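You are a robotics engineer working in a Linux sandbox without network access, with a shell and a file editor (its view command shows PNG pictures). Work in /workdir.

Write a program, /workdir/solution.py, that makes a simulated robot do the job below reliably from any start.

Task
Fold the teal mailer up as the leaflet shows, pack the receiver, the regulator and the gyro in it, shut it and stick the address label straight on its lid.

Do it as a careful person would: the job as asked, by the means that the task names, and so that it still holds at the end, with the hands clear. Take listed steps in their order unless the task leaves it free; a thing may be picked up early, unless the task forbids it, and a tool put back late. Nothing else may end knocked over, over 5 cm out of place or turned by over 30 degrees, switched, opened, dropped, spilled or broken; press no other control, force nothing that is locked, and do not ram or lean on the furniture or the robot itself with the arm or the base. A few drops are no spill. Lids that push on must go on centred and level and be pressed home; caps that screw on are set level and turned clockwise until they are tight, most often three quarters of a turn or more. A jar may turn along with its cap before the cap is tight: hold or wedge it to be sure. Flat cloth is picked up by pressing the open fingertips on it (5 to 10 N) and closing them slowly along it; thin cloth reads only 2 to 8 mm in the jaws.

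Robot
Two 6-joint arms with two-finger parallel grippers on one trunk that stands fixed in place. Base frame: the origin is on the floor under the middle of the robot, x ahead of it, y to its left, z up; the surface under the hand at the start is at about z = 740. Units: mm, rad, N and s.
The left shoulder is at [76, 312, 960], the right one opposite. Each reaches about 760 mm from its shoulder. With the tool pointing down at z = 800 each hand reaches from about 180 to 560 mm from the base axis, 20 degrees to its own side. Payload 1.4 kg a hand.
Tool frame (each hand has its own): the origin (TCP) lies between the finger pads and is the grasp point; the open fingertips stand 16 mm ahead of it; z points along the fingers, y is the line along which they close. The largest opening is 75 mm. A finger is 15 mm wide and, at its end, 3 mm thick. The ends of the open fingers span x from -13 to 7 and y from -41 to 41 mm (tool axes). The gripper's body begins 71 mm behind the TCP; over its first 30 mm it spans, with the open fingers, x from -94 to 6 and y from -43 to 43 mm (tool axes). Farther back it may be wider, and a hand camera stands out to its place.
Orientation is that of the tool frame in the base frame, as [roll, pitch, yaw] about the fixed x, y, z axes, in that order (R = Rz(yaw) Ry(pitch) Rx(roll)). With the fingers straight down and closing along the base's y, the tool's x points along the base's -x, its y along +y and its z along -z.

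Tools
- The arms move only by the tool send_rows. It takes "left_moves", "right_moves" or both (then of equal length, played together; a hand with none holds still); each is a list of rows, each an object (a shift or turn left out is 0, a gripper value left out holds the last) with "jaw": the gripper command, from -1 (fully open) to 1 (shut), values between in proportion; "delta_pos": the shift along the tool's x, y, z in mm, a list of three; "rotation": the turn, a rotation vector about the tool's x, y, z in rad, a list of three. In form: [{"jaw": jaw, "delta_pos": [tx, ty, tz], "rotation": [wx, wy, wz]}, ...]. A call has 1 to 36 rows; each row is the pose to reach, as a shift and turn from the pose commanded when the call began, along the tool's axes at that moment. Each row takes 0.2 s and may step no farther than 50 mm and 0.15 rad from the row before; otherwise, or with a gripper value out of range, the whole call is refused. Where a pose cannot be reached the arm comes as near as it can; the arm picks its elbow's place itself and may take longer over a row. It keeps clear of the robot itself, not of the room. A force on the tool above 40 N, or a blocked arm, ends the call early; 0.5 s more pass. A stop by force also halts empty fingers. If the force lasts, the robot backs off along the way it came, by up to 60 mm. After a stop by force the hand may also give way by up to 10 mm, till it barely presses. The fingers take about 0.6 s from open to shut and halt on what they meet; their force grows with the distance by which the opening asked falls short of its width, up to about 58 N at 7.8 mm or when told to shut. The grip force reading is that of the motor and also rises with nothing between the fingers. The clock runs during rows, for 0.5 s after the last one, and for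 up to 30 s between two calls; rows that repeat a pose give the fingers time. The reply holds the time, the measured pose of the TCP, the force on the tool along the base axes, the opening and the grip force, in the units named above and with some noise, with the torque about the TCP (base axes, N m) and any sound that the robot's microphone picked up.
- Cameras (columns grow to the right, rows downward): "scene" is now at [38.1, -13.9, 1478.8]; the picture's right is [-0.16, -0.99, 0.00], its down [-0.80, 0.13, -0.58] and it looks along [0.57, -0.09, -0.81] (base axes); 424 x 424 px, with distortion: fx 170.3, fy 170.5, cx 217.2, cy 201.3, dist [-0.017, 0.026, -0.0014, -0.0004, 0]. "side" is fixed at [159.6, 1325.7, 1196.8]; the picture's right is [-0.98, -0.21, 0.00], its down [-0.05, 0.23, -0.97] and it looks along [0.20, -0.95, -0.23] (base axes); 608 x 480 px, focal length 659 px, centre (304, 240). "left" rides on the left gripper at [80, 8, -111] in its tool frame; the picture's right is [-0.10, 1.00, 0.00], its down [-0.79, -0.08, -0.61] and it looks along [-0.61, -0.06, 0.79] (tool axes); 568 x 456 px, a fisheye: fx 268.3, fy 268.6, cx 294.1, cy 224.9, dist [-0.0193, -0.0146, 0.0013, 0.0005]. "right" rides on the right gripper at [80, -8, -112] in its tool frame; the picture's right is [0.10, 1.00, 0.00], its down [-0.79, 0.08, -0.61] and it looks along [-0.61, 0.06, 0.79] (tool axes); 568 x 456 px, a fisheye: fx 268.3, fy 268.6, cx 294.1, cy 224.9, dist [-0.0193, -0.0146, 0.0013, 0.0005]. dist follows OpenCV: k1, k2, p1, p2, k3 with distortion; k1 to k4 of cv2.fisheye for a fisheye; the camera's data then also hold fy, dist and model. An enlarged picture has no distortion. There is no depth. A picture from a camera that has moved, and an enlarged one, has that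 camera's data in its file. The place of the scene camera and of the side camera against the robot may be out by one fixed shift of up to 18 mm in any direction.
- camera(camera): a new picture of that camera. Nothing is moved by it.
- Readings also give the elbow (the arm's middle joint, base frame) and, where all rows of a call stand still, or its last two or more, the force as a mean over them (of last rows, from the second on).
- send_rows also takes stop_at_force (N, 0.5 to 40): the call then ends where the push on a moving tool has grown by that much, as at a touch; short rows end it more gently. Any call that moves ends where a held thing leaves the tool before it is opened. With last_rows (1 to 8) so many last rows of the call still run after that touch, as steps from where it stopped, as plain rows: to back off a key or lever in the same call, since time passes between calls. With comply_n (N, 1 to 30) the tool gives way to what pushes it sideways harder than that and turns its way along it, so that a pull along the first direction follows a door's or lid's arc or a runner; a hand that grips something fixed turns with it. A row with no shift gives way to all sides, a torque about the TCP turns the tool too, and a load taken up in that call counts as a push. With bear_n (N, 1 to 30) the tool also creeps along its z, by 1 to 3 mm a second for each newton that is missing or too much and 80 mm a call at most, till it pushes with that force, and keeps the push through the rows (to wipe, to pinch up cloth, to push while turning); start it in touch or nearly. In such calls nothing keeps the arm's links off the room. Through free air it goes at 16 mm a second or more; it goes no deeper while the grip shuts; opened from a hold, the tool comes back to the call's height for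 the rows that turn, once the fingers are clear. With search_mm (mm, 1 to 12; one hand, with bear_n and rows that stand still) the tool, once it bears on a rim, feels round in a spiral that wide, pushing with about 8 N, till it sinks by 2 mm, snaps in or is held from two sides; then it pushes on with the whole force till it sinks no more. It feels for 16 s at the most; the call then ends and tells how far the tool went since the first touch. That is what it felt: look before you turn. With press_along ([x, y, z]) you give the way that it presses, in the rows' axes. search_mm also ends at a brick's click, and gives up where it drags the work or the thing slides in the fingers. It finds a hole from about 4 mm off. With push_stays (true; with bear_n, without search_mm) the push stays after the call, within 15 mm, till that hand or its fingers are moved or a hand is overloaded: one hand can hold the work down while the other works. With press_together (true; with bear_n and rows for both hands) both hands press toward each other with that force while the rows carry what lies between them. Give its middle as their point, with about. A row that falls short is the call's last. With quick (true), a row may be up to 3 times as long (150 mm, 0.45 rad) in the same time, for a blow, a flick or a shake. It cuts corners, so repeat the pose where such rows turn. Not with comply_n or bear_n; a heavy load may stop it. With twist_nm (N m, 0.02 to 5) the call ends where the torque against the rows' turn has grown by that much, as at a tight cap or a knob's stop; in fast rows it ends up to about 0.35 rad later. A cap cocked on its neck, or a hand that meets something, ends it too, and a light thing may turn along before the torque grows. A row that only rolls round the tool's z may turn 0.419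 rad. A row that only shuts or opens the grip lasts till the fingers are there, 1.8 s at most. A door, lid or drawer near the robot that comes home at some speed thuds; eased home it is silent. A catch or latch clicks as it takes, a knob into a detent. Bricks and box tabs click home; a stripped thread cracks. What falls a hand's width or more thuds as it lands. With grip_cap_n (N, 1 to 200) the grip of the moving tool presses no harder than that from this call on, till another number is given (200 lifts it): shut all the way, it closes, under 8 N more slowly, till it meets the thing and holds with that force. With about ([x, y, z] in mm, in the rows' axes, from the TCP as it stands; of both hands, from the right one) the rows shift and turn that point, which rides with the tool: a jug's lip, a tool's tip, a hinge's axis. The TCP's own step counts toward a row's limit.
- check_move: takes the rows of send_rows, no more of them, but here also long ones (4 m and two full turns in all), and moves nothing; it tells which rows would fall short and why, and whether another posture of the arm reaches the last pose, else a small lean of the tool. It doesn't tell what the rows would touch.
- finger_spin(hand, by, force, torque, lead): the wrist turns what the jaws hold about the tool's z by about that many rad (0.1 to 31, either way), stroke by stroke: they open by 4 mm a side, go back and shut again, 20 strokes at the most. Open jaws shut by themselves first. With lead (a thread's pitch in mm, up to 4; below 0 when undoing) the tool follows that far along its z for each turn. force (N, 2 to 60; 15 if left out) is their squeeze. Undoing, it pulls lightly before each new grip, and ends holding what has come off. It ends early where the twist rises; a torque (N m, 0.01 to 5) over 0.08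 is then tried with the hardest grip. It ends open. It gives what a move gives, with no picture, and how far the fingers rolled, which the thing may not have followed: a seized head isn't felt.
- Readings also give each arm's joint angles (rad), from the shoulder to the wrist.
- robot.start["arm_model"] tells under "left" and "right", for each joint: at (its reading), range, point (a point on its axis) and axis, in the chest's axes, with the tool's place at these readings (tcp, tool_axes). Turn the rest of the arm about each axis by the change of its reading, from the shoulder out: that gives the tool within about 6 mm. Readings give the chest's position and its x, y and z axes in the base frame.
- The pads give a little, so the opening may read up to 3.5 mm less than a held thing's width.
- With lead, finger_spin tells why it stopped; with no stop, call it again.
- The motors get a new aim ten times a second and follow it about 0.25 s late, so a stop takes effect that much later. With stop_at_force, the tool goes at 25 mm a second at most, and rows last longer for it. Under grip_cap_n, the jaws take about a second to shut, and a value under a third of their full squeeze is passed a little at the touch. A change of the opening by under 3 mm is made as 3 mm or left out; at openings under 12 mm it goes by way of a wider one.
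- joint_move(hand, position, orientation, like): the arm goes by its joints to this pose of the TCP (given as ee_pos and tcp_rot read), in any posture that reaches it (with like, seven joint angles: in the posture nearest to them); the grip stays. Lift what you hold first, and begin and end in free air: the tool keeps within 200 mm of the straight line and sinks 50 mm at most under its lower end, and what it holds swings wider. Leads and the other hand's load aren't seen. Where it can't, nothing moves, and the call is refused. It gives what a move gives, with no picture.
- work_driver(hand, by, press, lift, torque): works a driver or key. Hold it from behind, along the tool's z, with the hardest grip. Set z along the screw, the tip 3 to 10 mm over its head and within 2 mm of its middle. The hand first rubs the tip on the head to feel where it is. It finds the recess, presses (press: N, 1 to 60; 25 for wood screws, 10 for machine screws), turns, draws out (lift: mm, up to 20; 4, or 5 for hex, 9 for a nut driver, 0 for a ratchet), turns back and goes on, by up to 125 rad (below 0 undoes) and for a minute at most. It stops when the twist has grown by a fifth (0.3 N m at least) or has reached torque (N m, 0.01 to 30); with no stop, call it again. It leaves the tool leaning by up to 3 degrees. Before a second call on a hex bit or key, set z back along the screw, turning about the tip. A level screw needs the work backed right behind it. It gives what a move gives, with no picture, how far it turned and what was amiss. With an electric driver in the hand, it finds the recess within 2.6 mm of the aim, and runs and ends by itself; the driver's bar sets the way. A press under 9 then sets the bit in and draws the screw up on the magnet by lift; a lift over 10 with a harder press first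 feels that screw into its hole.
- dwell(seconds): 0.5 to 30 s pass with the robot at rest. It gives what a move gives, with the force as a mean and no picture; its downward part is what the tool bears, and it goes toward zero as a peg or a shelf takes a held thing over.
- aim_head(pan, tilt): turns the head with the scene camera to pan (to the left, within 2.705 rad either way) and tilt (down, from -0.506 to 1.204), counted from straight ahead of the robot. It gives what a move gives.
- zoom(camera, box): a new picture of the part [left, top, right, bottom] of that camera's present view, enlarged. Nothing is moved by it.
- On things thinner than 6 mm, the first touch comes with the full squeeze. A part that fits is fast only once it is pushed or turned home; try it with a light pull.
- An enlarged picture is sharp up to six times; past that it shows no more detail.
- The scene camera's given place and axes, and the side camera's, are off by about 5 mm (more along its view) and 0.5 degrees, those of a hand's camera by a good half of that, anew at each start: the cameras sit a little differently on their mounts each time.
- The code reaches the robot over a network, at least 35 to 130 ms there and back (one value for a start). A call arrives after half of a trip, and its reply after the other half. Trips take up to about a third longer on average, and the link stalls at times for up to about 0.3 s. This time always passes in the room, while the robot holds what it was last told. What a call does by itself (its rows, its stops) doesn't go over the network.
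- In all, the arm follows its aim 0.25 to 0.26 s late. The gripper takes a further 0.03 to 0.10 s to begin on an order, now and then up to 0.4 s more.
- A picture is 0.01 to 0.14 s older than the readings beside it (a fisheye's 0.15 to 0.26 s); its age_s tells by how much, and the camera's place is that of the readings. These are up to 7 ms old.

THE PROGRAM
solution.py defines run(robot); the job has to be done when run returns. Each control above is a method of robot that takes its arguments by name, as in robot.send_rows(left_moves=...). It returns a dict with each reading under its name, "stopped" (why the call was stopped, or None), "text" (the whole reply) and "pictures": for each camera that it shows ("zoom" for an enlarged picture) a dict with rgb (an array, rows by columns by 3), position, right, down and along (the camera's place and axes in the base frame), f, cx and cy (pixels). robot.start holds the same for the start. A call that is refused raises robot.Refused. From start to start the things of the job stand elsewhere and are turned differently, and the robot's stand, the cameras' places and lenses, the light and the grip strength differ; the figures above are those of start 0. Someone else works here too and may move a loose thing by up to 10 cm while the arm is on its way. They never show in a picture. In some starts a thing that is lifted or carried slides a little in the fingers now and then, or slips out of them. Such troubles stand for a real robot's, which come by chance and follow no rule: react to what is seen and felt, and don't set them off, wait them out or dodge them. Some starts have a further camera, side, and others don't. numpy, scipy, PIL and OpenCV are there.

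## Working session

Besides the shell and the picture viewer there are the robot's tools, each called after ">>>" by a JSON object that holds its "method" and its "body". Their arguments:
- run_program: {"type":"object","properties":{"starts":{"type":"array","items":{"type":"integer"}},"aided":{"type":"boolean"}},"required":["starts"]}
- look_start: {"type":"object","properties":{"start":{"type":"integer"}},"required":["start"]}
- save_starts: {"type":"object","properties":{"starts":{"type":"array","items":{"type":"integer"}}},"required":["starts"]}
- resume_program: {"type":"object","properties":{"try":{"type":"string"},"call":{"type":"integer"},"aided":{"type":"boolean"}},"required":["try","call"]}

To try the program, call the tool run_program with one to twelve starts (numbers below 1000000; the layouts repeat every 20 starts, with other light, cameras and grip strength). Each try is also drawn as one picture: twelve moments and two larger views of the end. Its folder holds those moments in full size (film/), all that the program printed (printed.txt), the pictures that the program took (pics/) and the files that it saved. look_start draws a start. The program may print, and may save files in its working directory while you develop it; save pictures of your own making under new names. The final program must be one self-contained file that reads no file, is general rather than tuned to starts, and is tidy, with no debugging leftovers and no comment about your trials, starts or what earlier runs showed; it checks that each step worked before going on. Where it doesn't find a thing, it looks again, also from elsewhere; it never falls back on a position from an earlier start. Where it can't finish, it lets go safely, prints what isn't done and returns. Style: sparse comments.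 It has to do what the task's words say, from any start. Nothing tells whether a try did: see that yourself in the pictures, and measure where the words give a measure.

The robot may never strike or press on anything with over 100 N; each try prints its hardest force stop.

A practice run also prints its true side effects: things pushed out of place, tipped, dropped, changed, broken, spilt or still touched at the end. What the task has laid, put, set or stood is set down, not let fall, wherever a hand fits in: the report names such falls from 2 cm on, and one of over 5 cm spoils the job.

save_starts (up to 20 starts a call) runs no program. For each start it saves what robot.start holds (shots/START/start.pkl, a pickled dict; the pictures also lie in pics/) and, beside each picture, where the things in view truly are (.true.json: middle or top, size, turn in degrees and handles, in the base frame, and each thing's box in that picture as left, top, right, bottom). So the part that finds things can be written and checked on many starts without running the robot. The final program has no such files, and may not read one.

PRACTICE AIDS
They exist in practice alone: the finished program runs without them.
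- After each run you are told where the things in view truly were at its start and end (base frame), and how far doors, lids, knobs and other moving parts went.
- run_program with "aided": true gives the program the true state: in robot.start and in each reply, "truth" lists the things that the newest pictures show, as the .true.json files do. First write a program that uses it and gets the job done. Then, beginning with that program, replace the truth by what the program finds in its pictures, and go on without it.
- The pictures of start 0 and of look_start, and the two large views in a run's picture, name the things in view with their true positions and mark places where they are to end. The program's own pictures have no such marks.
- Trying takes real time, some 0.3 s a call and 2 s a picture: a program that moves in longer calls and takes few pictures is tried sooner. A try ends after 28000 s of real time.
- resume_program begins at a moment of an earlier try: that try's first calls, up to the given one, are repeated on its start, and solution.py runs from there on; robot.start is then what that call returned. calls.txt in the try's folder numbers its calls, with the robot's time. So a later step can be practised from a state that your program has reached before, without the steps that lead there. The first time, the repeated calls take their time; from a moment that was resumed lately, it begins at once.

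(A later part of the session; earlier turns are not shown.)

```bash
cd /workdir; sed -n 1,420p dev/steps.py
```

```text
class Job(Base):
    def __init__(self, robot):
        super().__init__(robot)
        self.carrier, self.grasps = None, set()

    def retry(self, step):
        """Does a step. Where it goes wrong, clears the hands away, finds the mailer again and starts the step over."""
        for _ in range(2):
            try:
                return step()
            except Stuck as trouble:
                print('RETRY', trouble)  #D
                self.withdraw()
                self.locate(*[crease for crease, angle in self.angles.items() if angle < 80])
        step()

    def withdraw(self):
        """Sets down or lets go of what the hands hold, and takes them out of the way."""
        self.move({h: [at(*self.pose(h), F=FREE)] for h in HANDS})
        if self.carrier:
            self.move({self.carrier: [at(self.pose(self.carrier)[0] * V(1, 1, 0) + TABLE * UP)]}, speed=25, stop_at_force=8)
            self.carrier = None
        self.move({h: [at(jaw=jaw_for(min(self.width(h) + 24, 75)))] * 4 for h in HANDS}, grip_cap_n=200)
        for h in HANDS:
            p, R = self.pose(h)
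            if p[2] < TABLE + 160 or abs(p[1] - self.O[1]) < 200:
                p = p - 45 * R[:, 2]
                self.move({h: [at(p), at(V(*p[:2], max(p[2], TABLE + 140)))]}, speed=80)
            if SIGN[h] * (self.O[1] - p[1]) < 200:
                self.move({h: [at(V(p[0], self.O[1] - 200 * SIGN[h], max(p[2], TABLE + 170)))]})
        self.pair(V(400, 0, TABLE), *ASIDE)

    def unmoved(self):
        need(self.locate() < 15, 'the mailer has been moved')

    def press(self, s, p, R, jaw, force, via=(), work=None):
        """Brings the holding hand down on a point and has it press there."""
        p = V(*p) - corner(R, -UP)
        self.go(s, work, [at(F=FREE), *via, at(p + UP * 28, R, jaw), at(p + UP * 11)])
        self.go(s, hold=[at(p - UP), at(F=-force * UP)], speed=16)

    def off(self, s, height):
        """The holding hand's place, lifted to this height."""
        return at(self.tip(s, 1) * V(1, 1, 0) + UP * height)

    def size_up(self):
        for tilt in (1.08, 0.98, 1.18):
            self.call('aim_head', pan=0, tilt=tilt)
            if self.calibrate():
                self.park()
                self.locate()
                return
        raise Stuck('the flat mailer is not in sight')

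    def choose_start(self):
        """The side to begin on, and the place nearest to the blank's own where both hands work on it with ease."""
        O, M, taken, best = self.O, self.M, cKDTree(np.vstack([self.taken, UP])), (np.inf,)
        outline = np.vstack([P[0, ::5] for P in CARDS.values()])
        work, hold = [at((110, 183, 48), PRY), self.grip(70)], [at((-68, 165, 30), PIN), at((-70, 0, 0), HOLD)]
        moves = product(range(-120, 31, 30), range(-90, 91, 30), range(-36, 37, 12), (1, -1))
        for toll, dx, dy, spin, s in sorted((np.hypot(x, y) / 20 + abs(a) / 6 + 4 * any((x, y, a)), x, y, a, s) for x, y, a, s in moves):
            if toll > best[0]:
                break
            self.O, self.M = O + V(dx, dy, 0), rz(np.radians(spin)) @ M
            room = taken.query(self.O + outline @ self.M.T)[0].min() if toll else 99
            beside = taken.query(self.O + self.M @ V(175 * s, 183, 0))[0]
            lack = V(12 - room, 40 - beside, self.edge + 60 - self.O[0], *(25 - V(*self.ease(s, work, hold))))
            best = min(best, (toll + (np.maximum(lack, 0) ** 2).sum() / 15, s, self.O.tolist(), spin))
        self.O, self.M = O, M
        print('start', best)  #D
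        return best[1], V(*best[2]), rz(np.radians(best[3])) @ M

    def glide(self, s, O, M, work, hold, **extra):
        """Takes the mailer's frame to a new place, with both hands riding along."""
        O0, M0, spin, ways = self.O, self.M, turn_of(self.M.T @ M), {h: [] for h in self.hands(s)}
        for t in np.linspace(0, 1, 5)[1:]:
            self.O, self.M = O0 + (O - O0) * t, M0 @ turn(spin * t)
            for way, pose in zip(ways.values(), (work, hold)):
                way.append(self.world(s, pose))
        self.move(ways, **extra)

    def drag(self, O, M):
        """Both hands press on the mailer and slide it."""
        def both(*way, **extra):
            self.go(1, list(way), [mirrored(w) for w in way], **extra)
        p = V(85, 10, CARD) - corner(DRAG, -UP)
        hover = at(p + UP * 60, DRAG, SHUT)
        self.fly(1, hover, mirrored(hover))
        self.unmoved()
        both(at(p + UP * 11))
        both(at(p - UP), at(F=-4 * UP), speed=16)
        pulls = [at(p - UP, DRAG, F=1.8 * self.M.T @ unit(O + M @ (p * V(s, 1, 0)) - self.O - self.M @ (p * V(s, 1, 0))) - 4 * UP) for s in (1, -1)]
        self.glide(1, O, M, pulls[0], at(*mirrored(pulls[0])[:3], pulls[1][3]), speed=50)
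        self.st(1, 'dragged', True)  #D
        both(at(F=-2 * UP), at(F=FREE), hover, speed=100)

    def pry_wing(self, s):
        """Stands one finger pad against the wing's edge, pushes toward its crease and rises till it stays up."""
        out, edge = V(1, 0, 0), V(135.4, 183, 0)
        lead = -30 * PRY[:, 1] * np.sign(PRY[0, 1]) + UP * 5 * abs(PRY[2, 0])
        start = edge + lead + 9 * out
        self.go(s, [at(start + UP * 36, PRY, jaw_for(60)), at(start + UP * 11)])
        self.settle(self.hands(s)[0])
        self.go(s, [at(start - UP), at(F=-2 * UP), at(edge + lead - UP, F=-1.5 * out - 2 * UP)], speed=13)
        brace = lambda f: at(F=0.5 * f * out - 18 * UP)
        ramp = np.linspace(2, 12, 5)
        way = [at(F=-f * out - 3 * UP) for f in ramp]
        for a in np.linspace(0, 52, 8)[1:]:
            along, across = out * cosd(a) + UP * sind(a), UP * cosd(a) - out * sind(a)
            way.append(at(folded('wing+', edge, {'wing+': a}) + lead, F=4 * min(a / 14, 1) * across - 12 * along))
        self.go(s, way, [brace(f) for f in ramp], speed=30)
        self.st(s, 'pried')  #D
        back = folded('wing+', edge, {'wing+': 26}) + lead
        self.go(s, [at(back, F=FREE), at(back + 10 * out + 25 * UP)], brace(0), speed=80)
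        self.st(s, 'free')  #D

    def pinch_wing(self, s):
        self.fly(s, at((115, 140, 70), PRY, jaw_for(60)), at((-80, 125, 70), PIN, OPEN))
        self.unmoved()
        self.press(s, (-68, 165, CARD), PIN, OPEN, 18)
        self.pry_wing(s)
        L = self.grip(0)[1]
        low = V(124, 184, 3) + 30 * L[:, 1] * np.sign(L[2, 1])
        self.go(s, [at(low + V(30, 0, 35), L), at(low + V(30, 0, 0))], speed=100)
        self.go(s, [at(low), self.grip(0), at(jaw=SHUT)], speed=50, grip_cap_n=20)
        self.st(s, 'pinch')  #D

    def grip(self, back, front=0, across=0, along=0, wing=None):
        """The pose of the hand that pinches the wing, with the base tipped up about the front crease."""
        B, c, a = rx(np.radians(front)), V(0, -FRONT, 0), back + front
        Q, t = fold({'back': back, 'wing+': np.interp(a, (80, 110), (55, 30)) if wing is None else wing})['wing+']
        R = B @ Q @ rz(np.radians(min(a * 0.75 - 15, 54))) @ ori((-1, 0, 0), (0, -1, 0))
        return at(c + B @ (Q @ V(121, 184, CARD / 2) + t - c) + 10 * R[:, 2], R, F=rx(np.radians(a)) @ V(0, along, across))

    def lift_lid(self, s):
        self.press(s, (-70, 0, CARD), HOLD, SHUT, 16, [self.off(s, 28)])
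        self.go(s, [self.grip(a, 0, 3) for a in np.linspace(0, 70, 7)[1:]], speed=80)
        self.wait(2)
        self.st(s, 'top')  #D
        self.go(s, [self.grip(a) for a in (60, 50, 40)], speed=90)
        self.go(s, hold=[at(F=FREE), self.off(s, 30)])
        self.st(s, 'rest')  #D

    def break_front(self, s):
        self.press(s, (40, -76, CARD), lean(0.45, 0.46, 180), SHUT, 17, work=self.grip(40))
        self.go(s, [self.grip(a, 0, 3, -np.interp(a, (40, 70), (1, 4))) for a in np.linspace(40, 98, 7)[1:]], speed=80)
        self.wait(3)
        self.st(s, 'upright')  #D
        self.go(s, [self.grip(a) for a in (84, 70, 56)] + [self.grip(54, f, 0.5, 2.5) for f in range(10, 61, 10)], speed=80)
        self.st(s, 'top')  #D
        self.go(s, [self.grip(54, 60, 0.5, 2.5, wing) for wing in (10, -10, -28)], speed=80)
        self.wait(2)
        self.st(s, 'untwisted')  #D
        self.go(s, [self.grip(55, 56, 0.5, 1.5, -12), self.grip(58, 46, 0.7, wing=0), self.grip(56, 35, wing=0), at(jaw=OPEN), at()], speed=80)
        self.go(s, [at(self.tip(s) - 55 * self.grip(56, 35, wing=0)[1][:, 2]), at(jaw=SHUT)], grip_cap_n=200)
        self.go(s, hold=[at(F=FREE), at((40, -74, 20))], speed=15)
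        self.go(s, hold=[at((30, -75, 60)), at((-170, -40, 150))])
        self.fly(s, at((170, -40, 150), ori((-1, 0.35, -1), (1, -1, 0))))
        self.st(s, 'free')  #D

    def break_creases(self):
        """Breaks the long creases, and on the way carries the blank by its wing to where it is folded."""
        if self.angles.get('back', 0) < 15:
            self.park()
            self.survey()
            self.make_room()
            self.side, O, M = self.choose_start()
            if not np.allclose(O + M[0], self.O + self.M[0]):
                self.drag(O, M)
                self.locate()
                self.st(1, 'located')  #D
            self.pinch_wing(self.side)
        else:
            p, R, _, _ = self.grip(self.angles['back'], wing=15)
            self.fly(self.side, at(p - 70 * R[:, 2], R, jaw_for(60)), at((-130, -40, 70), HOLD))
            self.go(self.side, [at(p), at(jaw=SHUT), at(), at()], speed=60, grip_cap_n=20)
        s = self.side
        need(self.pinches(s), 'the wing was missed')
        self.lift_lid(s)
        self.angles.update({'back': 40 if self.pinches(s) else 18, 'wing' + TAG[s]: 55})
        need(self.pinches(s), 'the wing slipped out')
        self.glide(s, V(380, np.clip(0, self.right + 240, self.left - 255), TABLE), SQUARE, self.grip(40), at((-130, -40, 70), HOLD), speed=70)
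        self.st(s, 'carried')  #D
        self.locate('back')
        need(self.pinches(s), 'the wing slipped out')
        self.break_front(s)
        self.angles = {'front': 26, 'back': 45}
        self.locate('front', 'back')
        self.st(1, 'located')  #D
        need(self.angles['front'] > 12 and self.angles['back'] > 25, 'the long creases did not break')

    def crease_front(self, rest):
        R = lean(-0.9, 0.08, -4)

        def push(a, force=0, gap=0):
            edge = folded('front', (34, -119.3, 0), {'front': a})
            face = folded('front', (34, -np.interp(a, (90, 135), (96, 104)), 0), {'front': a})
            tip = edge - UP * min(20, edge[2] - 8) if a < 85 else face
            way = V(-0.1, sind(max(a, 90)), min(cosd(a), 0.2 * cosd(a)))
            return at(tip + V(0, 37.5 - gap, 4), R, OPEN, force * way)
        start = push(rest, 0, 11)[0]
        self.press(1, (-55, 30, CARD), lean(0.55, 0, 180), jaw_for(30), 20, work=[at(start + UP * 60, R, OPEN), at(start + UP * 25)])
        self.go(1, at(start), speed=40)
        angles = np.linspace(rest, 138, 11)
        force = np.interp(angles, (rest, 50, 80, 95, 120, 138), (1, 3, 4.2, 5.5, 6.5, 9))
        self.go(1, [push(*af) for af in zip(angles, force)], [at(F=(0, -0.3 * f, -20)) for f in force], speed=40)
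        self.wait(3)
        self.st(1, 'over')  #D
        self.go(1, [push(120, 4), push(100, 1), push(84), push(68), at(push(68)[0] + V(30, 0, 60))], at(F=(0, 0, -20)), speed=90)
        self.st(1, 'free')  #D

    def on_lid(self, a, force=0, y=238, clear=0, drag=0):
        """The shut fingers behind the back wall or the lid, with the wall at this angle."""
        R = ori(blend(a, (40, 90, 122), [(-1, 0.65, -0.6), (-1, 0.25, -0.7), (-0.8, -0.1, -1)]), (0, -1, np.interp(a, (40, 75), (-0.9, 0))))
        panel = 'tuck' if y > TUCK else 'lid' if y > LID else 'back'
        p, R, jaw, F = behind(panel, (np.interp(y, (106, 238), (36, 58)), y), {'back': a}, R, force)
        return at(p + V(clear, 0, 0), R, jaw, F - drag * force * V(0, cosd(a), sind(a)))

    def crease_back(self, rest):
        push = self.on_lid
        self.press(1, (-203, 0, CARD), lean(0.55, 0, 180), OPEN, 18, [self.off(1, 28), at((-203, 0, 40))], work=[at((150, -20, 160)), push(75, clear=50)])
        self.go(1, [push(rest + 10, clear=42), push(rest - 9, clear=42), push(rest - 9)], speed=120)
        self.go(1, [push(a, np.interp(a, (rest, rest * 1.8), (0, 2.6))) for a in np.linspace(rest, 134, 10)], speed=110)
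        self.st(1, 'tuck')  #D
        self.go(1, [push(133, 170 / (y - FRONT), y, drag=0.5) for y in (215, 185, 160, 140)], speed=70)
        self.st(1, 'wall')  #D
        for force in (7, 9.5, 11.5, 13.5):
            self.go(1, push(147, force, 140, drag=0.15), speed=25)
            _, y, z = self.felt(1)
            self.st(1, (force, round(np.degrees(np.arctan2(z - CARD / 2, y - FRONT)))))  #D
            if np.degrees(np.arctan2(z - CARD / 2, y - FRONT)) > 148:
                break
        self.wait(3)
        self.st(1, 'over')  #D
        self.go(1, [push(138, 2, 140), push(122, 0, 175)] + [push(a) for a in (116, 104, 92, 79)] + [push(79, clear=90)], speed=140)
        self.st(1, 'free')  #D

    def fold_walls(self):
        if self.angles['front'] < 55:
            self.crease_front(self.angles['front'])
            self.angles['front'] = 78
            self.locate('front', 'back')
            self.st(1, 'located')  #D
            need(self.angles['front'] > 55, 'the front wall does not stay up')
        self.crease_back(self.angles['back'])
        self.go(1, at((190, -40, 150)), [at(F=FREE), self.off(1, 40), at((-170, -40, 170))])
        self.angles.update({'back': 86, 'back ear+': -9, 'back ear-': -9})
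        self.locate('front', 'back')
        self.st(1, 'located')  #D
        need(self.angles['back'] > 74, 'the back wall does not stay up')

    def hold_front(self, s):
        """The holding hand pinches the front wall, keeps it upright and bears on it."""
        p, R = PINCH
        self.go(s, hold=at(p + V(0, -8, 55), R, OPEN))
        self.unmoved()
        self.go(s, hold=at(p + V(0, -8, 0)), speed=90)
        self.go(s, hold=[at(p, jaw=jaw_for(20)), at(jaw=SHUT), at(), at(), at(F=-15 * UP)], speed=15)
        self.st(s, 'holds', True)  #D
        need(self.pinches(s, 1), 'the front wall was missed')

    def shift(self, s, x, y):
        """The holding hand slides the mailer along the table and sets it square."""
        self.go(s, hold=at(F=FREE))
        self.O, self.M = V(x, y, TABLE), SQUARE
        self.go(s, hold=[at(*PINCH), at(), at(F=-15 * UP)], speed=70)
        self.st(s, 'shifted', True)  #D

    def let_go(self, s):
        self.go(s, hold=[at(F=FREE), at(jaw=jaw_for(30)), at(), at(self.tip(s, 1) + V(-20, 0, 60))], speed=100)
        self.go(s, hold=mirrored(at(*ASIDE, SHUT)))

    def stand_back(self, s):
        push = self.on_lid
        self.go(s, [at((190, 40, 170)), push(60, clear=90), push(60)])
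        self.go(s, [push(75, 0.5), push(92, 1.5)], speed=110)
        self.st(s, 'stood')  #D
        self.go(s, [push(78), push(78, clear=90), at((200, 0, 170))])
        self.st(s, 'free')  #D

    def fold_ear(self, s, wall):
        keys = {'back': [(-1.15, -0.17, -86), (-1.25, -0.2, -82), (-1.7, -0.2, -87), (-2, 0.4, -100), (-1.7, 1.1, -120), (-1.25, 1.35, -146)],
                'front': [(-0.6, 0.3, 16), (-0.65, 0.4, 16), (-0.9, 0.45, 11), (-1, 0.35, 9), (-1, 0.25, 9), (-1, 0.1, 10)]}[wall]

        def push(e, force=0):
            R = lean(*blend(e, range(0, 151, 30), keys))
            return behind(wall + ' ear+', blend(e, (30, 100), [(132, 80), (127, 85)]) * (1, 1 if wall == 'back' else -1), {wall: np.interp(e, (80, 150), (87, 77 if wall == 'back' else 87)), wall + ' ear+': e}, R, force)
        start = push(-42)
        self.go(s, [at(start[0] + (V(50, 0, 55) if wall == 'back' else V(10, 0, 70)), start[1], SHUT), start])
        self.go(s, [push(e, np.interp(e, (0, 150), (1.5, 2.6))) for e in range(-26, 157, 13)], speed=70)
        self.wait(4)
        self.st(s, wall)  #D
        self.go(s, [push(e) for e in (130, 105, 80, 65)] + [at(push(65)[0] + V(45, -10, 55))], speed=100)
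        self.st(s, 'free')  #D

    def raise_side(self, s):
        """The holding hand lifts the mailer till the fingers get under the side flap's edge.
        They follow that edge up with the lightest push, which spares the two outer creases."""
        def push(x, z, a, across=0, along=0):
            F = across * V(-sind(a), 0, cosd(a)) - along * V(cosd(a), 0, sind(a))
            return at((x, -4, z), lean(np.interp(a, (35, 60), (-0.7, -0.45)), 0.55, -90), SHUT, F)

        def arc(angles, force):
            return [push(SIDE + r * cosd(a) + 2, r * sind(a) + 2, a, force) for a in angles for r in [122 - a / 3]]
        before = self.felt(s, 1)
        self.go(s, [push(245, 85, 0), push(240, 8, 0)], [at(F=FREE), at(PINCH[0] + (52 if s < 0 else 33) * UP)], speed=100)
        self.go(s, push(217, 8, 0), speed=50)
        self.st(s, 'under', True)  #D
        self.go(s, [push(self.felt(s)[0] - 5, 9, 14, 0.8, 0.8), at()], [at(PINCH[0], F=(1, 0, 0)), at(F=-15 * UP)], speed=35)
        self.st(s, 'down', True)  #D
        self.O = self.O + self.M @ ((self.felt(s, 1) - before) * V(s, 1, 0))
        for _ in range(4):
            x, _, z = ry(np.radians(-8)) @ (self.felt(s) + V(6 - SIDE, 0, 20))
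            self.go(s, push(x + SIDE - 6, z - 20, np.degrees(np.arctan2(z, x)), 1, 0.9), speed=50)
            self.st(s, 'half')  #D
        self.go(s, arc((52, 62, 74, 86, 97), 1.6), speed=70)
        self.st(s, 'raised', True)  #D
        if s < 0:  # the lid's weight has bent the back wall out, and its ear would be in the way
            self.go(s, arc((80, 60, 38), 0) + [push(225, 85, 38)], speed=110)
            self.stand_back(s)
            self.go(s, [push(225, 85, 38), *arc([38], 0)])
            self.go(s, arc((52, 62, 74, 86, 95), 1.2), speed=70)
            self.st(s, 'again', True)  #D

    def roll_side(self, s):
        def bend(a, r, force, width=66):
            R = lean(np.interp(a, (45, 120), (-0.45, -0.05)), 0.58, -90)
            top = min(max(a - 13, 0.55 * a), 95)
            Q, t = fold({'outer+': 90, 'top+': top, 'inner+': a - top})['inner+']
            tip = Q @ V(INNER + r, -12, 0) + t - corner(R, Q[:, 2]) * V(0, 1, 1) - 1.5 * Q[:, 2] * V(1, 0, 0)
            force = force * blend(a, (20, 45, 90, 135), [(-1, 0, -0.25), (-0.8, 0, -0.6), (-0.2, 0, -1), (0.2, 0, -1)])
            return at(tip + R[:, 1] * np.sign(R[0, 1]) * width / 2, R, jaw_for(width), force)
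        self.raise_side(s)
        self.go(s, bend(5, 22, 1.5), speed=80)
        self.st(s, 'open')  #D
        way = [bend(*w) for w in ((18, 22, 4.5), (32, 22, 7), (48, 22, 6), (66, 22, 5.5), (84, 23, 5.5), (102, 26, 6),
                                  (118, 29, 7), (135, 34, 5), (148, 40, 3.8))]
        for part in (way[:3], way[3:6], way[6:]):
            if np.linalg.norm(self.tip(s) - self.felt(s)) > 22:
                return False
            self.go(s, part, [at(F=(-0.6 * w[3][0], 0, -15)) for w in part], speed=26)
            self.st(s, 'rolling')  #D
        return True

    def reroll_side(self, s):
        """Gets astride a side wall that has sprung open, and stands it up again."""
        if s < 0:
            self.stand_back(s)
        R = lean(-0.5, 0.58, -90)
        self.go(s, [at((150, -25, 120), R, jaw_for(40)), at((132, -10, 78))])
        self.st(s, 'above')  #D
        for way in (at((116, -10, 53)), at((96, -10, 60), lean(-0.3, 0.58, -90), F=(-1, 0, 0)), at((76, -10, 52), ASTRIDE, F=(-2, 0, -2)), at((76, -10, 24), F=(-1, 0, -4))):
            self.go(s, way, speed=35)
            self.st(s, 'reroll')  #D
        return True

    def seat(self, s):
        """Squeezes the rolled wall shut, drags its tabs into the slots and presses them home."""
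        self.go(s, at((90, -10, 20), ASTRIDE, F=FREE), at(F=-15 * UP), speed=40)
        self.go(s, at(jaw=jaw_for(35)))
        for squeeze in range(5):
            self.go(s, [at(jaw=jaw_for(24))] * 2 + [at(jaw=SHUT)] * 3)
            self.st(s, 'shut')  #D
            if self.width(self.hands(s)[0]) < 12.5:
                break
        if self.clicks < 2:
            self.go(s, at(jaw=SHUT), grip_cap_n=9)
            self.go(s, [at(F=-14 * UP), at((90, -10, 13))] + [at()] * 3, speed=12)
            self.st(s, 'slid')  #D
        self.go(s, [at(F=FREE), at(jaw=jaw_for(35)), at(), at(), at((90, -28, 90))], grip_cap_n=200)
        if self.clicks:
            self.go(s, [at((86, -15, 90), lean(-0.1, 0.45, -60), SHUT), at((86, -8, 78))])
            self.st(s, 'let go')  #D
            self.go(s, [at((86, -6, 66)), at(F=-22 * UP), at()], speed=15)
            self.st(s, 'pressed')  #D
            self.go(s, [at(F=FREE), at((92, -20, 95))])

    def close_side(self, s):
        """Folds in the ears of one side and rolls its wall over them till both tabs click."""
        self.hold_front(s)
        self.shift(s, self.depth, max(0, self.right + 340) if s > 0 else np.clip(0, self.right + 232, self.left - 270))
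        self.angles['front'] = 87
        self.locate(*['back'] * (s < 0))
        self.st(s, 'located')  #D
        if 'front ear' + TAG[s] not in self.angles:
            self.fold_ear(s, 'back')
            if s < 0:
                self.stand_back(s)
            self.fold_ear(s, 'front')
            self.angles.update({'front ear' + TAG[s]: 96, 'back ear' + TAG[s]: 92})
        self.mark()  #D
        self.clicks = 0
        for _ in range(3):
            if self.reroll_side(s) if 'inner' + TAG[s] in self.angles else self.roll_side(s):
                self.angles.update({'outer' + TAG[s]: 50, 'top' + TAG[s]: 45, 'inner' + TAG[s]: 65})
                self.seat(s)
            if self.clicks >= 2:
                break
            self.go(s, [at(F=FREE), at((100, -40, 160)), at((250, -30, 160))], at(F=-15 * UP))
        need(self.clicks >= 2, 'the tabs of a side wall did not click')
        self.angles.update(WALLS[s], front=89, back=89)
        self.go(s, at(*ASIDE))
        if s > 0:
            self.shift(s, self.depth, max(min(0, self.left - 290), self.right + 300))
        self.let_go(s)
        self.locate()
        self.st(1, 'located')  #D

    def spot(self, cam, colour, shape, centre, reach, turns=range(0, 180, 10), rise=1):
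        """Looks for a solid of one colour around a place. Gives where it stands and how it is turned, or None."""
        place = lambda x: (centre + shift + x[:3], rz(spin + x[3]))
        for pale in (None, colour):
            shift, spin, score = search(sort_colours(cam, pale), colour, [shape + centre], centre, reach, turns, 2)
            x, _, agree, share = fit(cam, colour, lambda x: [place(x)[0] + shape @ place(x)[1].T], (4 + rise, 4 + rise, rise, 0.15), 6 + rise / 2)
            print('  spot', colour, place(x)[0], np.degrees(spin + x[3]).round(1), round(score, 2), agree, round(share, 2))  #D
            if score > 0.5 and agree > 15 and share > 0.6:
                return place(x)

    def seek(self, colour, shape, z, near, **extra):
        """Looks around a likely place first, then all over the table, then with the hands' cameras."""
```

```bash
cd /workdir; sed -n 420,790p dev/steps.py
```

```text
        """Looks around a likely place first, then all over the table, then with the hands' cameras."""
        side = np.sign(near[1] - 1)
        for x, y, reach in ((*near[:2], 130), (450, 300 * side, 260), (450, 0, 260), (450, -300 * side, 260)):
            found = self.spot(self.scene_view(V(x, y, z), reach + 50), colour, shape, V(x, y, z), reach, **extra)
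            if found:
                return found
        for y in (330, 150):
            self.pair(V(400, 0, TABLE), (y, -20, 200), lean(-0.2, 0.4, -90))
            self.wait(0.5)
            for h, s in SIGN.items():
                found = self.spot(self.hand_view(h), colour, shape, V(420, -s * (y - 30), z), 220, **extra)
                if found:
                    return found

    def pick(self, name, p, P, blind):
        """Takes a part across its width, the fingers leaning as they have to in the box. Gives the side and the lean."""
        colour, size, _ = PARTS[name]
        s = -1 if p[1] > self.O[1] - 60 else 1
        h = self.hands(s)[0]

        def toll(flip, pitch, roll):
            R = P @ rz(np.radians(flip)) @ rx(np.radians(roll)) @ ry(-np.radians(pitch)) @ ori(-UP, (-1, 0, 0))
            ease = min(self.arm[h].ease(p + UP * z, R) for z in (0, 60))
            return (abs(pitch - 31) / 7) ** 1.5 + (abs(roll) / 6) ** 1.5 + max(21 - ease, 0) ** 2 / 6, pitch, R.tolist()
        for _ in range(4):
            _, pitch, R = min(toll(*o) for o in product((0, 180), range(-11, 46, 7), range(-18, 19, 6)))
            self.move({h: [(self.aim(h)[0] * V(1, 1, 0) + UP * (TABLE + 110),)]})
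            self.travel({h: (p + UP * 70, V(*R), jaw_for(size[1] + 26))})
            self.move({h: [(p + UP * 36,)]})
            self.settle(h)
            self.wait(0.5)
            found = self.spot(self.hand_view(h), colour, block(*size), p, 120, rise=7) or (blind and (p - 4 * UP, P))
            if not found:
                return None
            (p, P), before = found, (p, P)
            spin = (turn_of(P @ before[1].T)[2] + np.pi / 2) % np.pi - np.pi / 2
            if np.linalg.norm(p - before[0]) < 20 and abs(spin) < 0.2:
                break
        self.move({h: [(p + UP * 24, rz(spin) @ V(*R)), (p + UP * 4,)]}, speed=40)
        self.move({h: [at(jaw=SHUT)] + [at()] * 4}, grip_cap_n=15 if pitch > 15 else 8)
        self.st(s, ('grip', pitch))  #D
        if abs(self.width(h) - size[1]) < 5 and self.move({h: [(p + UP * 45,)]}, speed=100):
            self.carrier = h
            return s, pitch
        self.move({h: [at(jaw=jaw_for(size[1] + 26)), at(), at(), (p + UP * 110,)]}, grip_cap_n=200)

    def put(self, name, s, pitch):
        _, size, x = PARTS[name]
        x, y = s * x, -1 if pitch > 15 else -6
        R, h = lean(x / 370, 0.6 if pitch > 15 else 0.5, -90), self.hands(s)[0]
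        holds = lambda: self.width(h) > size[1] - 6
        if self.fly(s, at((270, -15, 60), R)) and self.go(s, [at((165, -20, 60)), at((150, -15, 100))]) and holds():
            self.locate()
            self.settle(h)
            if self.go(s, [at((x, -12, 100)), at((x, y, 60)), at((x, y, 26))], speed=100) and holds():
                self.go(s, [at((x, y, 7)), at(F=-3 * UP)], speed=18)
        self.st(s, 'down')  #D
        self.carrier = None
        self.go(s, [at(F=FREE), at(jaw=jaw_for(size[1] + 7)), at(), at()], grip_cap_n=200)
        tip = self.tip(s)
        self.go(s, [at(tip + UP * 23), at(V(tip[0], tip[1] - 11, max(tip[2] + 23, 100)))], speed=70)
        self.go(s, at(*ASIDE))

    def packed(self, p):
        return (np.abs(self.M.T @ (p - self.O)) < (72, 42, 20)).all()

    def pack(self, name, near):
        colour, size, x = PARTS[name]
        found = near
        for attempt in range(5):
            held = found and self.pick(name, *found, attempt > 1)
            if held:
                self.put(name, *held)
                place = self.O + self.M @ V(x, 0, CARD)
                found = self.spot(self.scene_view(place, 140), colour, block(*size), place, 60)
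                if found and self.packed(found[0]):
                    return
            self.park()
            found = self.seek(colour, block(*size), TABLE + 4, (found or near or [self.O])[0])
            need(found, f'the {name} is not in sight')
            if self.packed(found[0]):
                return
        raise Stuck(f'the {name} is not in the mailer')

    def pack_all(self):
        self.park()
        places = {name: self.seek(colour, block(*size), TABLE + 4, V(450, 300, 0)) for name, (colour, size, _) in PARTS.items()}
        for name, place in places.items():
            if not (place and self.packed(place[0])):
                self.pack(name, place)
        self.locate()

    def twist_wing(self, s):
        """Pinches a wing and twists it forward."""
        def grip(w, out=0, jaw=None):
            Q, c = fold({'back': BACK, 'wing+': w})['wing+']
            R = Q @ rz(np.radians(38)) @ ori((-1, 0, 0), (0, -1, 0))
            return at(Q @ V(114, 178, CARD / 2) + c - out * R[:, 2], R, jaw)
        self.go(s, [at((200, 20, 170), lean(-1.2, 0.2, -15)), grip(0, 60, OPEN)])
        self.go(s, [grip(0), at(jaw=SHUT), at(), at()], speed=90, grip_cap_n=20)
        self.st(s, 'pinch')  #D
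        need(self.pinches(s), 'the wing was missed')
        self.go(s, [grip(w) for w in np.linspace(0, 113, 8)[1:]])
        self.wait(2)
        self.st(s, 'over')  #D
        self.go(s, [grip(w) for w in (95, 78, 60)] + [at(jaw=jaw_for(30)), at(), grip(60, 60)], grip_cap_n=200)
        self.st(s, 'free')  #D

    def squeeze_wing(self, s):
        """Folds a wing flat against the lid, so that it stays square to it."""
        R = lean(-3, 0, 0)
        fork = lambda x, near, far, F=FREE: at((x, (near + far) / 2, 113), R, jaw_for(far - near), F)
        self.go(s, [at((150, 40, 150), R, jaw_for(56)), fork(118, 24, 80)])
        self.go(s, [fork(100, 24, 80), fork(85, 24, 78, (-2.5, 0, 0)), fork(72, 25, 68, (-3, 0, 0)), fork(58, 30, 64, (-1.5, 0, 0))], speed=35)
        self.st(s, 'swept')  #D
        self.go(s, [fork(53, 38, 61), at((51, 57, 113), jaw=SHUT), at(), at()], speed=35, grip_cap_n=8)
        self.wait(3)
        self.st(s, 'over')  #D
        folded_flat = self.width(self.hands(s)[0]) > 4.5
        self.go(s, [fork(53, 30, 66), fork(70, 15, 72), fork(110, 15, 75), at((170, 30, 150), lean(-1.5, 0.1, -10))], speed=80, grip_cap_n=200)
        self.st(s, 'free')  #D
        need(folded_flat, 'the wing did not fold')

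    def fold_tuck(self, s):
        """Pinches the tuck flap from the side and rolls it forward."""
        def grip(t, lid=-3, F=FREE, out=0):
            Q, c = fold({'back': BACK, 'lid': lid, 'tuck': t})['tuck']
            R = Q @ rz(np.radians(26)) @ ori((-1, 0, 0), (0, -1, 0))
            return at(Q @ V(58, TUCK + 33, CARD / 2) + c - out * R[:, 2], R, F=F)
        self.go(s, [at((180, 30, 200), lean(-1.15, 0.1, -10), OPEN), grip(0, out=60)])
        self.go(s, [grip(0), at(jaw=SHUT), at(), at()], speed=90, grip_cap_n=20)
        self.st(s, 'pinch')  #D
        need(self.pinches(s), 'the tuck flap was missed')
        self.go(s, [grip(t, -t / 5.5, (0, 0.4 + t / 130, -t / 60)) for t in np.linspace(0, 99, 9)[1:]])
        self.wait(2)
        self.st(s, 'over')  #D
        self.go(s, [grip(78, -9, (0, 0.5, 0)), grip(55), at(jaw=jaw_for(24)), at(), grip(55, out=60)], grip_cap_n=200)
        self.st(s, 'free')  #D

    def flatten_tuck(self, s):
        """Lays the fingers' sloping edge across the tuck flap's end and bears it down against the lid."""
        def bear(t, load=1, lift=0):
            R = lean(*blend(t, (122, 146, 172), [(-0.9, 0, -122), (-0.7, 0.2, -112), (-0.4, 0.5, -96)]))
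            edge = R @ V(-0.66, 0, -0.75)
            way = unit(V(0, edge[2], -edge[1]))
            end = folded('tuck', (np.interp(t, (90, 140), (20, 0)), 285, 0), {'back': 90, 'lid': np.interp(t, (90, 135, 170), (0, -10, -14)), 'tuck': t})
            return at(end - np.interp(t, (100, 150), (20, 10)) * edge - corner(R, way) - lift * way, R, SHUT, load * np.interp(t, (50, 95), (0, 4)) * way)
        self.go(s, [at(bear(50, lift=14)[0] + V(60, 0, 20), bear(50)[1], SHUT), bear(50, lift=14)])
        self.settle(self.hands(s)[0])
        self.go(s, [bear(t) for t in (50, 65, 80, 95, 110, 128)], speed=45)
        self.wait(2)
        self.st(s, 'over')  #D
        self.go(s, [bear(100, 0.5), bear(75, 0), bear(60, 0, 18), at(bear(60, 0, 18)[0] + V(90, 0, 20))], speed=100)
        self.st(s, 'free')  #D

    def hold_side(self, s):
        """The holding hand nudges a side wall, takes its top corner between the fingertips and bears on it."""
        R = rx(0.2) @ lean(1.1, 0, -90)
        self.fly(s, hold=at((-150, 5, 120), R, jaw_for(22)))
        self.unmoved()
        self.go(s, hold=at((-100, 5, 66)))
        self.settle(self.hands(s)[1])
        self.go(s, hold=[at((-85, 5, 66)), at((-85, 5, 64), jaw=jaw_for(10.5)), at(), at()], speed=20)
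        self.st(s, 'beside', True)  #D
        self.go(s, hold=[at((-85, 5, 59)), at(F=(2, 0, -20))], speed=15)
        self.st(s, 'holds', True)  #D
        x, _, z = self.felt(s, 1)
        need(z > 50, 'the side wall was missed')
        self.O = self.O + self.M[:, 0] * s * (x + SIDE - 2)

    def straddle(self, lid, tuck, width=42, tilt=None):
        """One fingertip bends the tuck flap, the other bears on the lid; with a tilt given, only the one on the lid."""
        (P, a), (Q, b) = (fold({'back': 90, 'lid': lid, 'tuck': tuck})[n] for n in ('lid', 'tuck'))
        B = rx(np.radians(tilt or lid - 20))
        bend = 0 if tilt else 0.113 * (tuck - 65)
        push = (np.interp(lid, (3, 17, 35), (60, 310, 245)) - bend * (42 + 109 * cosd(tuck))) / 77 * (width < 45 or tilt is not None)
        tip = P @ V(0, TUCK - 32, 0) + a + B @ V(0, -width / 2, 2) if tilt else Q @ V(0, TUCK + 42, 0) + b + B @ V(0, width / 2, 4) - 6 * UP
        return at(tip, B @ lean(-np.interp(lid, (45, 65), (0.9, 0.65)), 0, 0), jaw_for(width), bend * Q[:, 2] + push * P[:, 2])

    def shut_lid(self, s):
        straddle, rest = self.straddle, max(self.angles['lid'], 0)
        start = straddle(rest, 65, 56)
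        self.fly(s, at(start[0] + V(70, 0, 40), start[1], start[2]))
        self.go(s, at(start[0] + V(5, 0, 20)))
        self.settle(self.hands(s)[0])
        self.st(s, 'astride', True)  #D
        self.go(s, [start, straddle(rest * 1.25 + 5, 82, 56), straddle(rest * 1.25 + 5, 100, 56), straddle(rest, 116, 56)], speed=30)
        self.st(s, 'bent', True)  #D
        for way in ((rest + 3, 17, 34), (51,), (59, 66)):
            need(np.linalg.norm(self.tip(s) - self.felt(s)) < 24, 'the tuck flap slipped')
            self.go(s, [straddle(a, 116) for a in way if a > rest], speed=35)
            self.st(s, way, True)  #D
        self.go(s, straddle(72, 103, 44, 24), at(F=(2, 0, -20)), speed=35)
        self.st(s, 'rolled', True)  #D
        self.go(s, straddle(77, 100, 62, 14), at(F=(2, 0, -20)), speed=35)
        self.st(s, 'opened', True)  #D
        self.go(s, [straddle(90, 90, 66, 8), at(F=-10 * UP), at(), at()], speed=35)
        self.st(s, 'pressed', True)  #D
        self.go(s, [at(F=FREE), at((20, -55, 120))], [at(F=FREE), at((-130, 0, 110))], speed=60)
        self.st(s, 'free')  #D

    def astray(self, limit):
        """Whether the mailer stands off the place where the hands reach over its lid."""
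        return np.linalg.norm(self.O[:2] - self.berth) + 100 * abs(self.M[0, 0]) > limit

    def fold_flaps(self, s):
        """Folds the wing on one side, and after the second wing the tuck flap."""
        self.hold_front(s)
        if self.astray(12):
            self.shift(s, *self.berth)
            self.locate()
        wing = 'wing' + TAG[s]
        if self.angles.get(wing, 0) < 35:
            self.twist_wing(s)
            self.angles[wing] = 63
        if self.angles[wing] < 90:
            self.squeeze_wing(s)
            self.angles[wing] = 98
        if s < 0:
            if 'tuck' not in self.angles:
                self.fold_tuck(s)
                self.angles['tuck'] = 57
            self.flatten_tuck(s)
            self.angles.update(tuck=65, lid=0)
        self.go(s, at(*ASIDE))
        self.let_go(s)
        self.locate(*['lid'] * (s < 0))
        self.st(s, 'located')  #D

    def lid_angle(self):
        """How far the lid is shut, as a hand sees it from the side."""
        self.fly(1, at(*BESIDE, SHUT))
        self.wait(0.5)
        cam, fits = self.hand_view('right'), []
        for a in range(0, 91, 15):
            shape = lambda x: mailer(self.O + V(*x[:2], 0), self.M, {**self.angles, 'lid': a + x[2], 'tuck': 65 if a < 90 else 88})
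            x, _, agree, share = fit(cam, 'teal', shape, (3, 3, 6), 12)
            fits.append((agree * share ** 4, a + x[2]))
        print('  lid', V(*fits).round().astype(int).tolist())  #D
        return max(fits)[1]

    def close_lid(self):
        rest = self.lid_angle()
        if rest < 84:
            self.angles.update(lid=rest, tuck=65)
            if rest < 20 and self.astray(30):
                self.hold_front(1)
                self.shift(1, *self.berth)
                self.let_go(1)
                self.locate()
            self.hold_side(1)
            self.shut_lid(1)
            self.pair(self.O, *ASIDE)
            self.angles['lid'] = self.lid_angle()
            self.st(1, 'looked')  #D
            need(self.angles['lid'] > 84, 'the lid does not stay shut')
        self.angles.update(lid=91, tuck=88, back=90)
        self.locate()

    def label_grasp(self, p, L):
        """The side, the heading and the two tilts with which a hand best takes the label and lays it on.
        The arm keeps from reaching far past the feeder, where the table ends."""
        def toll(s, O, M, heading, tilt, places):
            arm, M, R = self.arm[self.hands(s)[0]], M * V(s, 1, 1), on_label(heading, *tilt)[1]
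            ease = min(arm.ease(O + M @ tip, M @ R * V(1, s, 1)) for tip in places)
            *_, wrist, hub, motor = arm.fk(arm.solve(O + M @ (places[0] - R @ TIP), M @ R * V(1, s, 1))[0], True)
            beyond = p[1] - min(wrist[1] - 45, (hub - 75 * motor)[1] - 36)
            return max(19 - ease, 0) ** 2 / 20 + np.hypot(tilt[0] - 10, tilt[1] - 10) / 9 + max(beyond - 200, 0) ** 2 / 100, tilt

        def clear(tip, R):
            return (tip + np.vstack([FINGER, FINGER * V(1, -1, 1)]) @ R.T)[:, 2].min() > 1
        plans = []
        for s, heading in set(product((1, -1), range(10, 91, 10))) - self.grasps:
            take = min(toll(s, p + SAG[s], L, heading, tilt, (start - 12 * UP, low, tip + PEEL[-1]))
                       for tilt in product(range(10, 51, 8), range(0, 31, 10)) for start, low, tip, _ in [to_label(heading, *tilt)])
            lay = min(toll(s, self.O, self.M, heading, tilt, ON_LID + on_label(heading, *tilt)[0] + V((0, 0, 0), (-20, 0, 45), (27, -14, 18)))
                      for tilt in product(range(5, 26, 5), range(15, 41, 5)) if clear(*on_label(heading, *tilt)))
            plans.append((take[0] + lay[0] + abs(heading - 35) / 30, s, heading, take[1], lay[1]))
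        print('label', min(plans))  #D
        return min(plans)[1:]

    def take_label(self):
        """Peels the label off its feeder by the near corner."""
        found = self.seek('white', LABEL, LABEL_Z, V(350, -380, 0), turns=UPRIGHT)
        need(found, 'the label is not in sight')
        s, heading, take, lay = self.label_grasp(*found)
        box, h, (start, low, tip, R) = (self.O, self.M), self.hands(s)[0], to_label(heading, *take)
        try:
            self.O, self.M = found[0] + SAG[s], found[1]
            self.grasps.add((s, heading))
            if s < 0:
                self.travel({'right': (V(330, -410, TABLE + 290), SQUARE @ lean(0, 0.7, -125), SHUT)})
            self.fly(s, at(start + 60 * UP, R, jaw_for(40)))
            self.settle(h)
            self.go(s, at(start + 55 * UP))
            self.wait(0.5)
            cam = self.hand_view(h)
            look = lambda reach: self.spot(cam, 'white', LABEL, self.O, reach, UPRIGHT, 3)
            self.O, self.M = look(20) or look(120) or (self.O, self.M)
            print('truth', self.T['address label']['centre'], self.T['address label']['yaw']) if self.T else 0  #D
            need(np.linalg.norm((self.O - found[0])[:2]) < 16, 'the label has been moved')
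            need(self.go(s, at(start, R)), 'the label is out of reach')
            self.settle(h)
            need(self.go(s, at(low), speed=40), 'the label is out of reach')
            self.grasps.clear()
            self.go(s, [at(jaw=jaw_for(14)), at(), at(), at(tip - 2 * UP), at(), at(jaw=SHUT), at(), at()], grip_cap_n=20)
            self.lab(s, 'label')  #D
            self.go(s, [at(tip + d) for d in PEEL], speed=25)
            self.lab(s, 'peeled')  #D
        finally:
            self.O, self.M = box
        return s, heading, lay, found[0]

    def lay_label(self, s, heading, tilt, feeder):
        """Lays the label down from its far corner, and pins it while the jaws let go."""
        def hold(lift, up=0):
            tip, R = on_label(heading, *tilt, lift)
            return at(tip + ON_LID + up * UP, R)
        h = self.hands(s)[0]
        self.move({h: [at(self.aim(h)[0] + 45 * UP)]})
        self.fly(s, hold(1, 65))
        need(not self.spot(self.scene_view(feeder, 130), 'white', LABEL, feeder, 8, UPRIGHT), 'the label was missed')
        self.fly(s, hold=at((-150, 30, 150), DAB, SHUT))
        self.locate()
        self.go(s, hold(1, 30))
        self.settle(h)
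        self.go(s, hold(1, 12), speed=60)
        self.lab(s, 'over'); self.mark()  #D
        self.go(s, [hold(lift) for lift in np.linspace(1, 0, 5)], speed=15)
        self.lab(s, 'laid')  #D
        self.go(s, hold=[at((-5, 10, 100)), at((-5, 10, 76))])
        self.go(s, hold=[at((-5, 10, 65)), at(F=-8 * UP)], speed=15)
        out = self.tip(s) + on_label(0, *tilt)[1] @ V(-32, 0, -15)
        self.go(s, [at(jaw=jaw_for(12)), at(), at(), at(out)], speed=20, grip_cap_n=200)
        self.lab(s, 'out')  #D
        self.go(s, at(out + V(50, 20, 35)), [at(F=FREE), self.off(s, 90)])
        self.fly(s, at(*ASIDE, SHUT))
        return s

    def label_on_lid(self):
        self.park()
        self.locate()
        centre = self.O + self.M @ ON_LID
        return self.spot(self.scene_view(centre, 140), 'white', LABEL, centre, 60, UPRIGHT)

    def stick_label(self):
        s = 1 if self.label_on_lid() else self.lay_label(*self.take_label())
        self.fly(s, hold=at((0, 0, 100), DAB, SHUT))
        dabs = []
        for x, y in ((28, -22), (28, 22), (-28, 22), (-28, -22), (0, -22), (0, 22)):
            dabs += [at((x, y, 80)), at((x, y, 65)), at(F=-7 * UP), at(F=FREE), at((x, y, 80))]
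        self.go(s, hold=dabs + [at((-150, 0, 150))], speed=40)
        self.lab(s, 'dabbed')  #D
        found = self.label_on_lid()
        need(found, 'the label is not on the lid')
        need(abs(turn_of(self.M.T @ found[1])[2]) < np.radians(5), 'the label is not straight')

    def plan(self):
        return [('finding the mailer', self.size_up),
                ('breaking its long creases', lambda: self.retry(self.break_creases)),
                ('the front and back walls', lambda: self.retry(self.fold_walls)),
                ('the left side', lambda: self.retry(lambda: self.close_side(-1))),
                ('the right side', lambda: self.retry(lambda: self.close_side(1))),
                ('packing the parts', lambda: self.retry(self.pack_all)),
                ('the right wing', lambda: self.retry(lambda: self.fold_flaps(1))),
                ('the left wing and the tuck flap', lambda: self.retry(lambda: self.fold_flaps(-1))),
                ('shutting the lid', lambda: self.retry(self.close_lid)),
                ('the label', lambda: self.retry(self.stick_label))]
```

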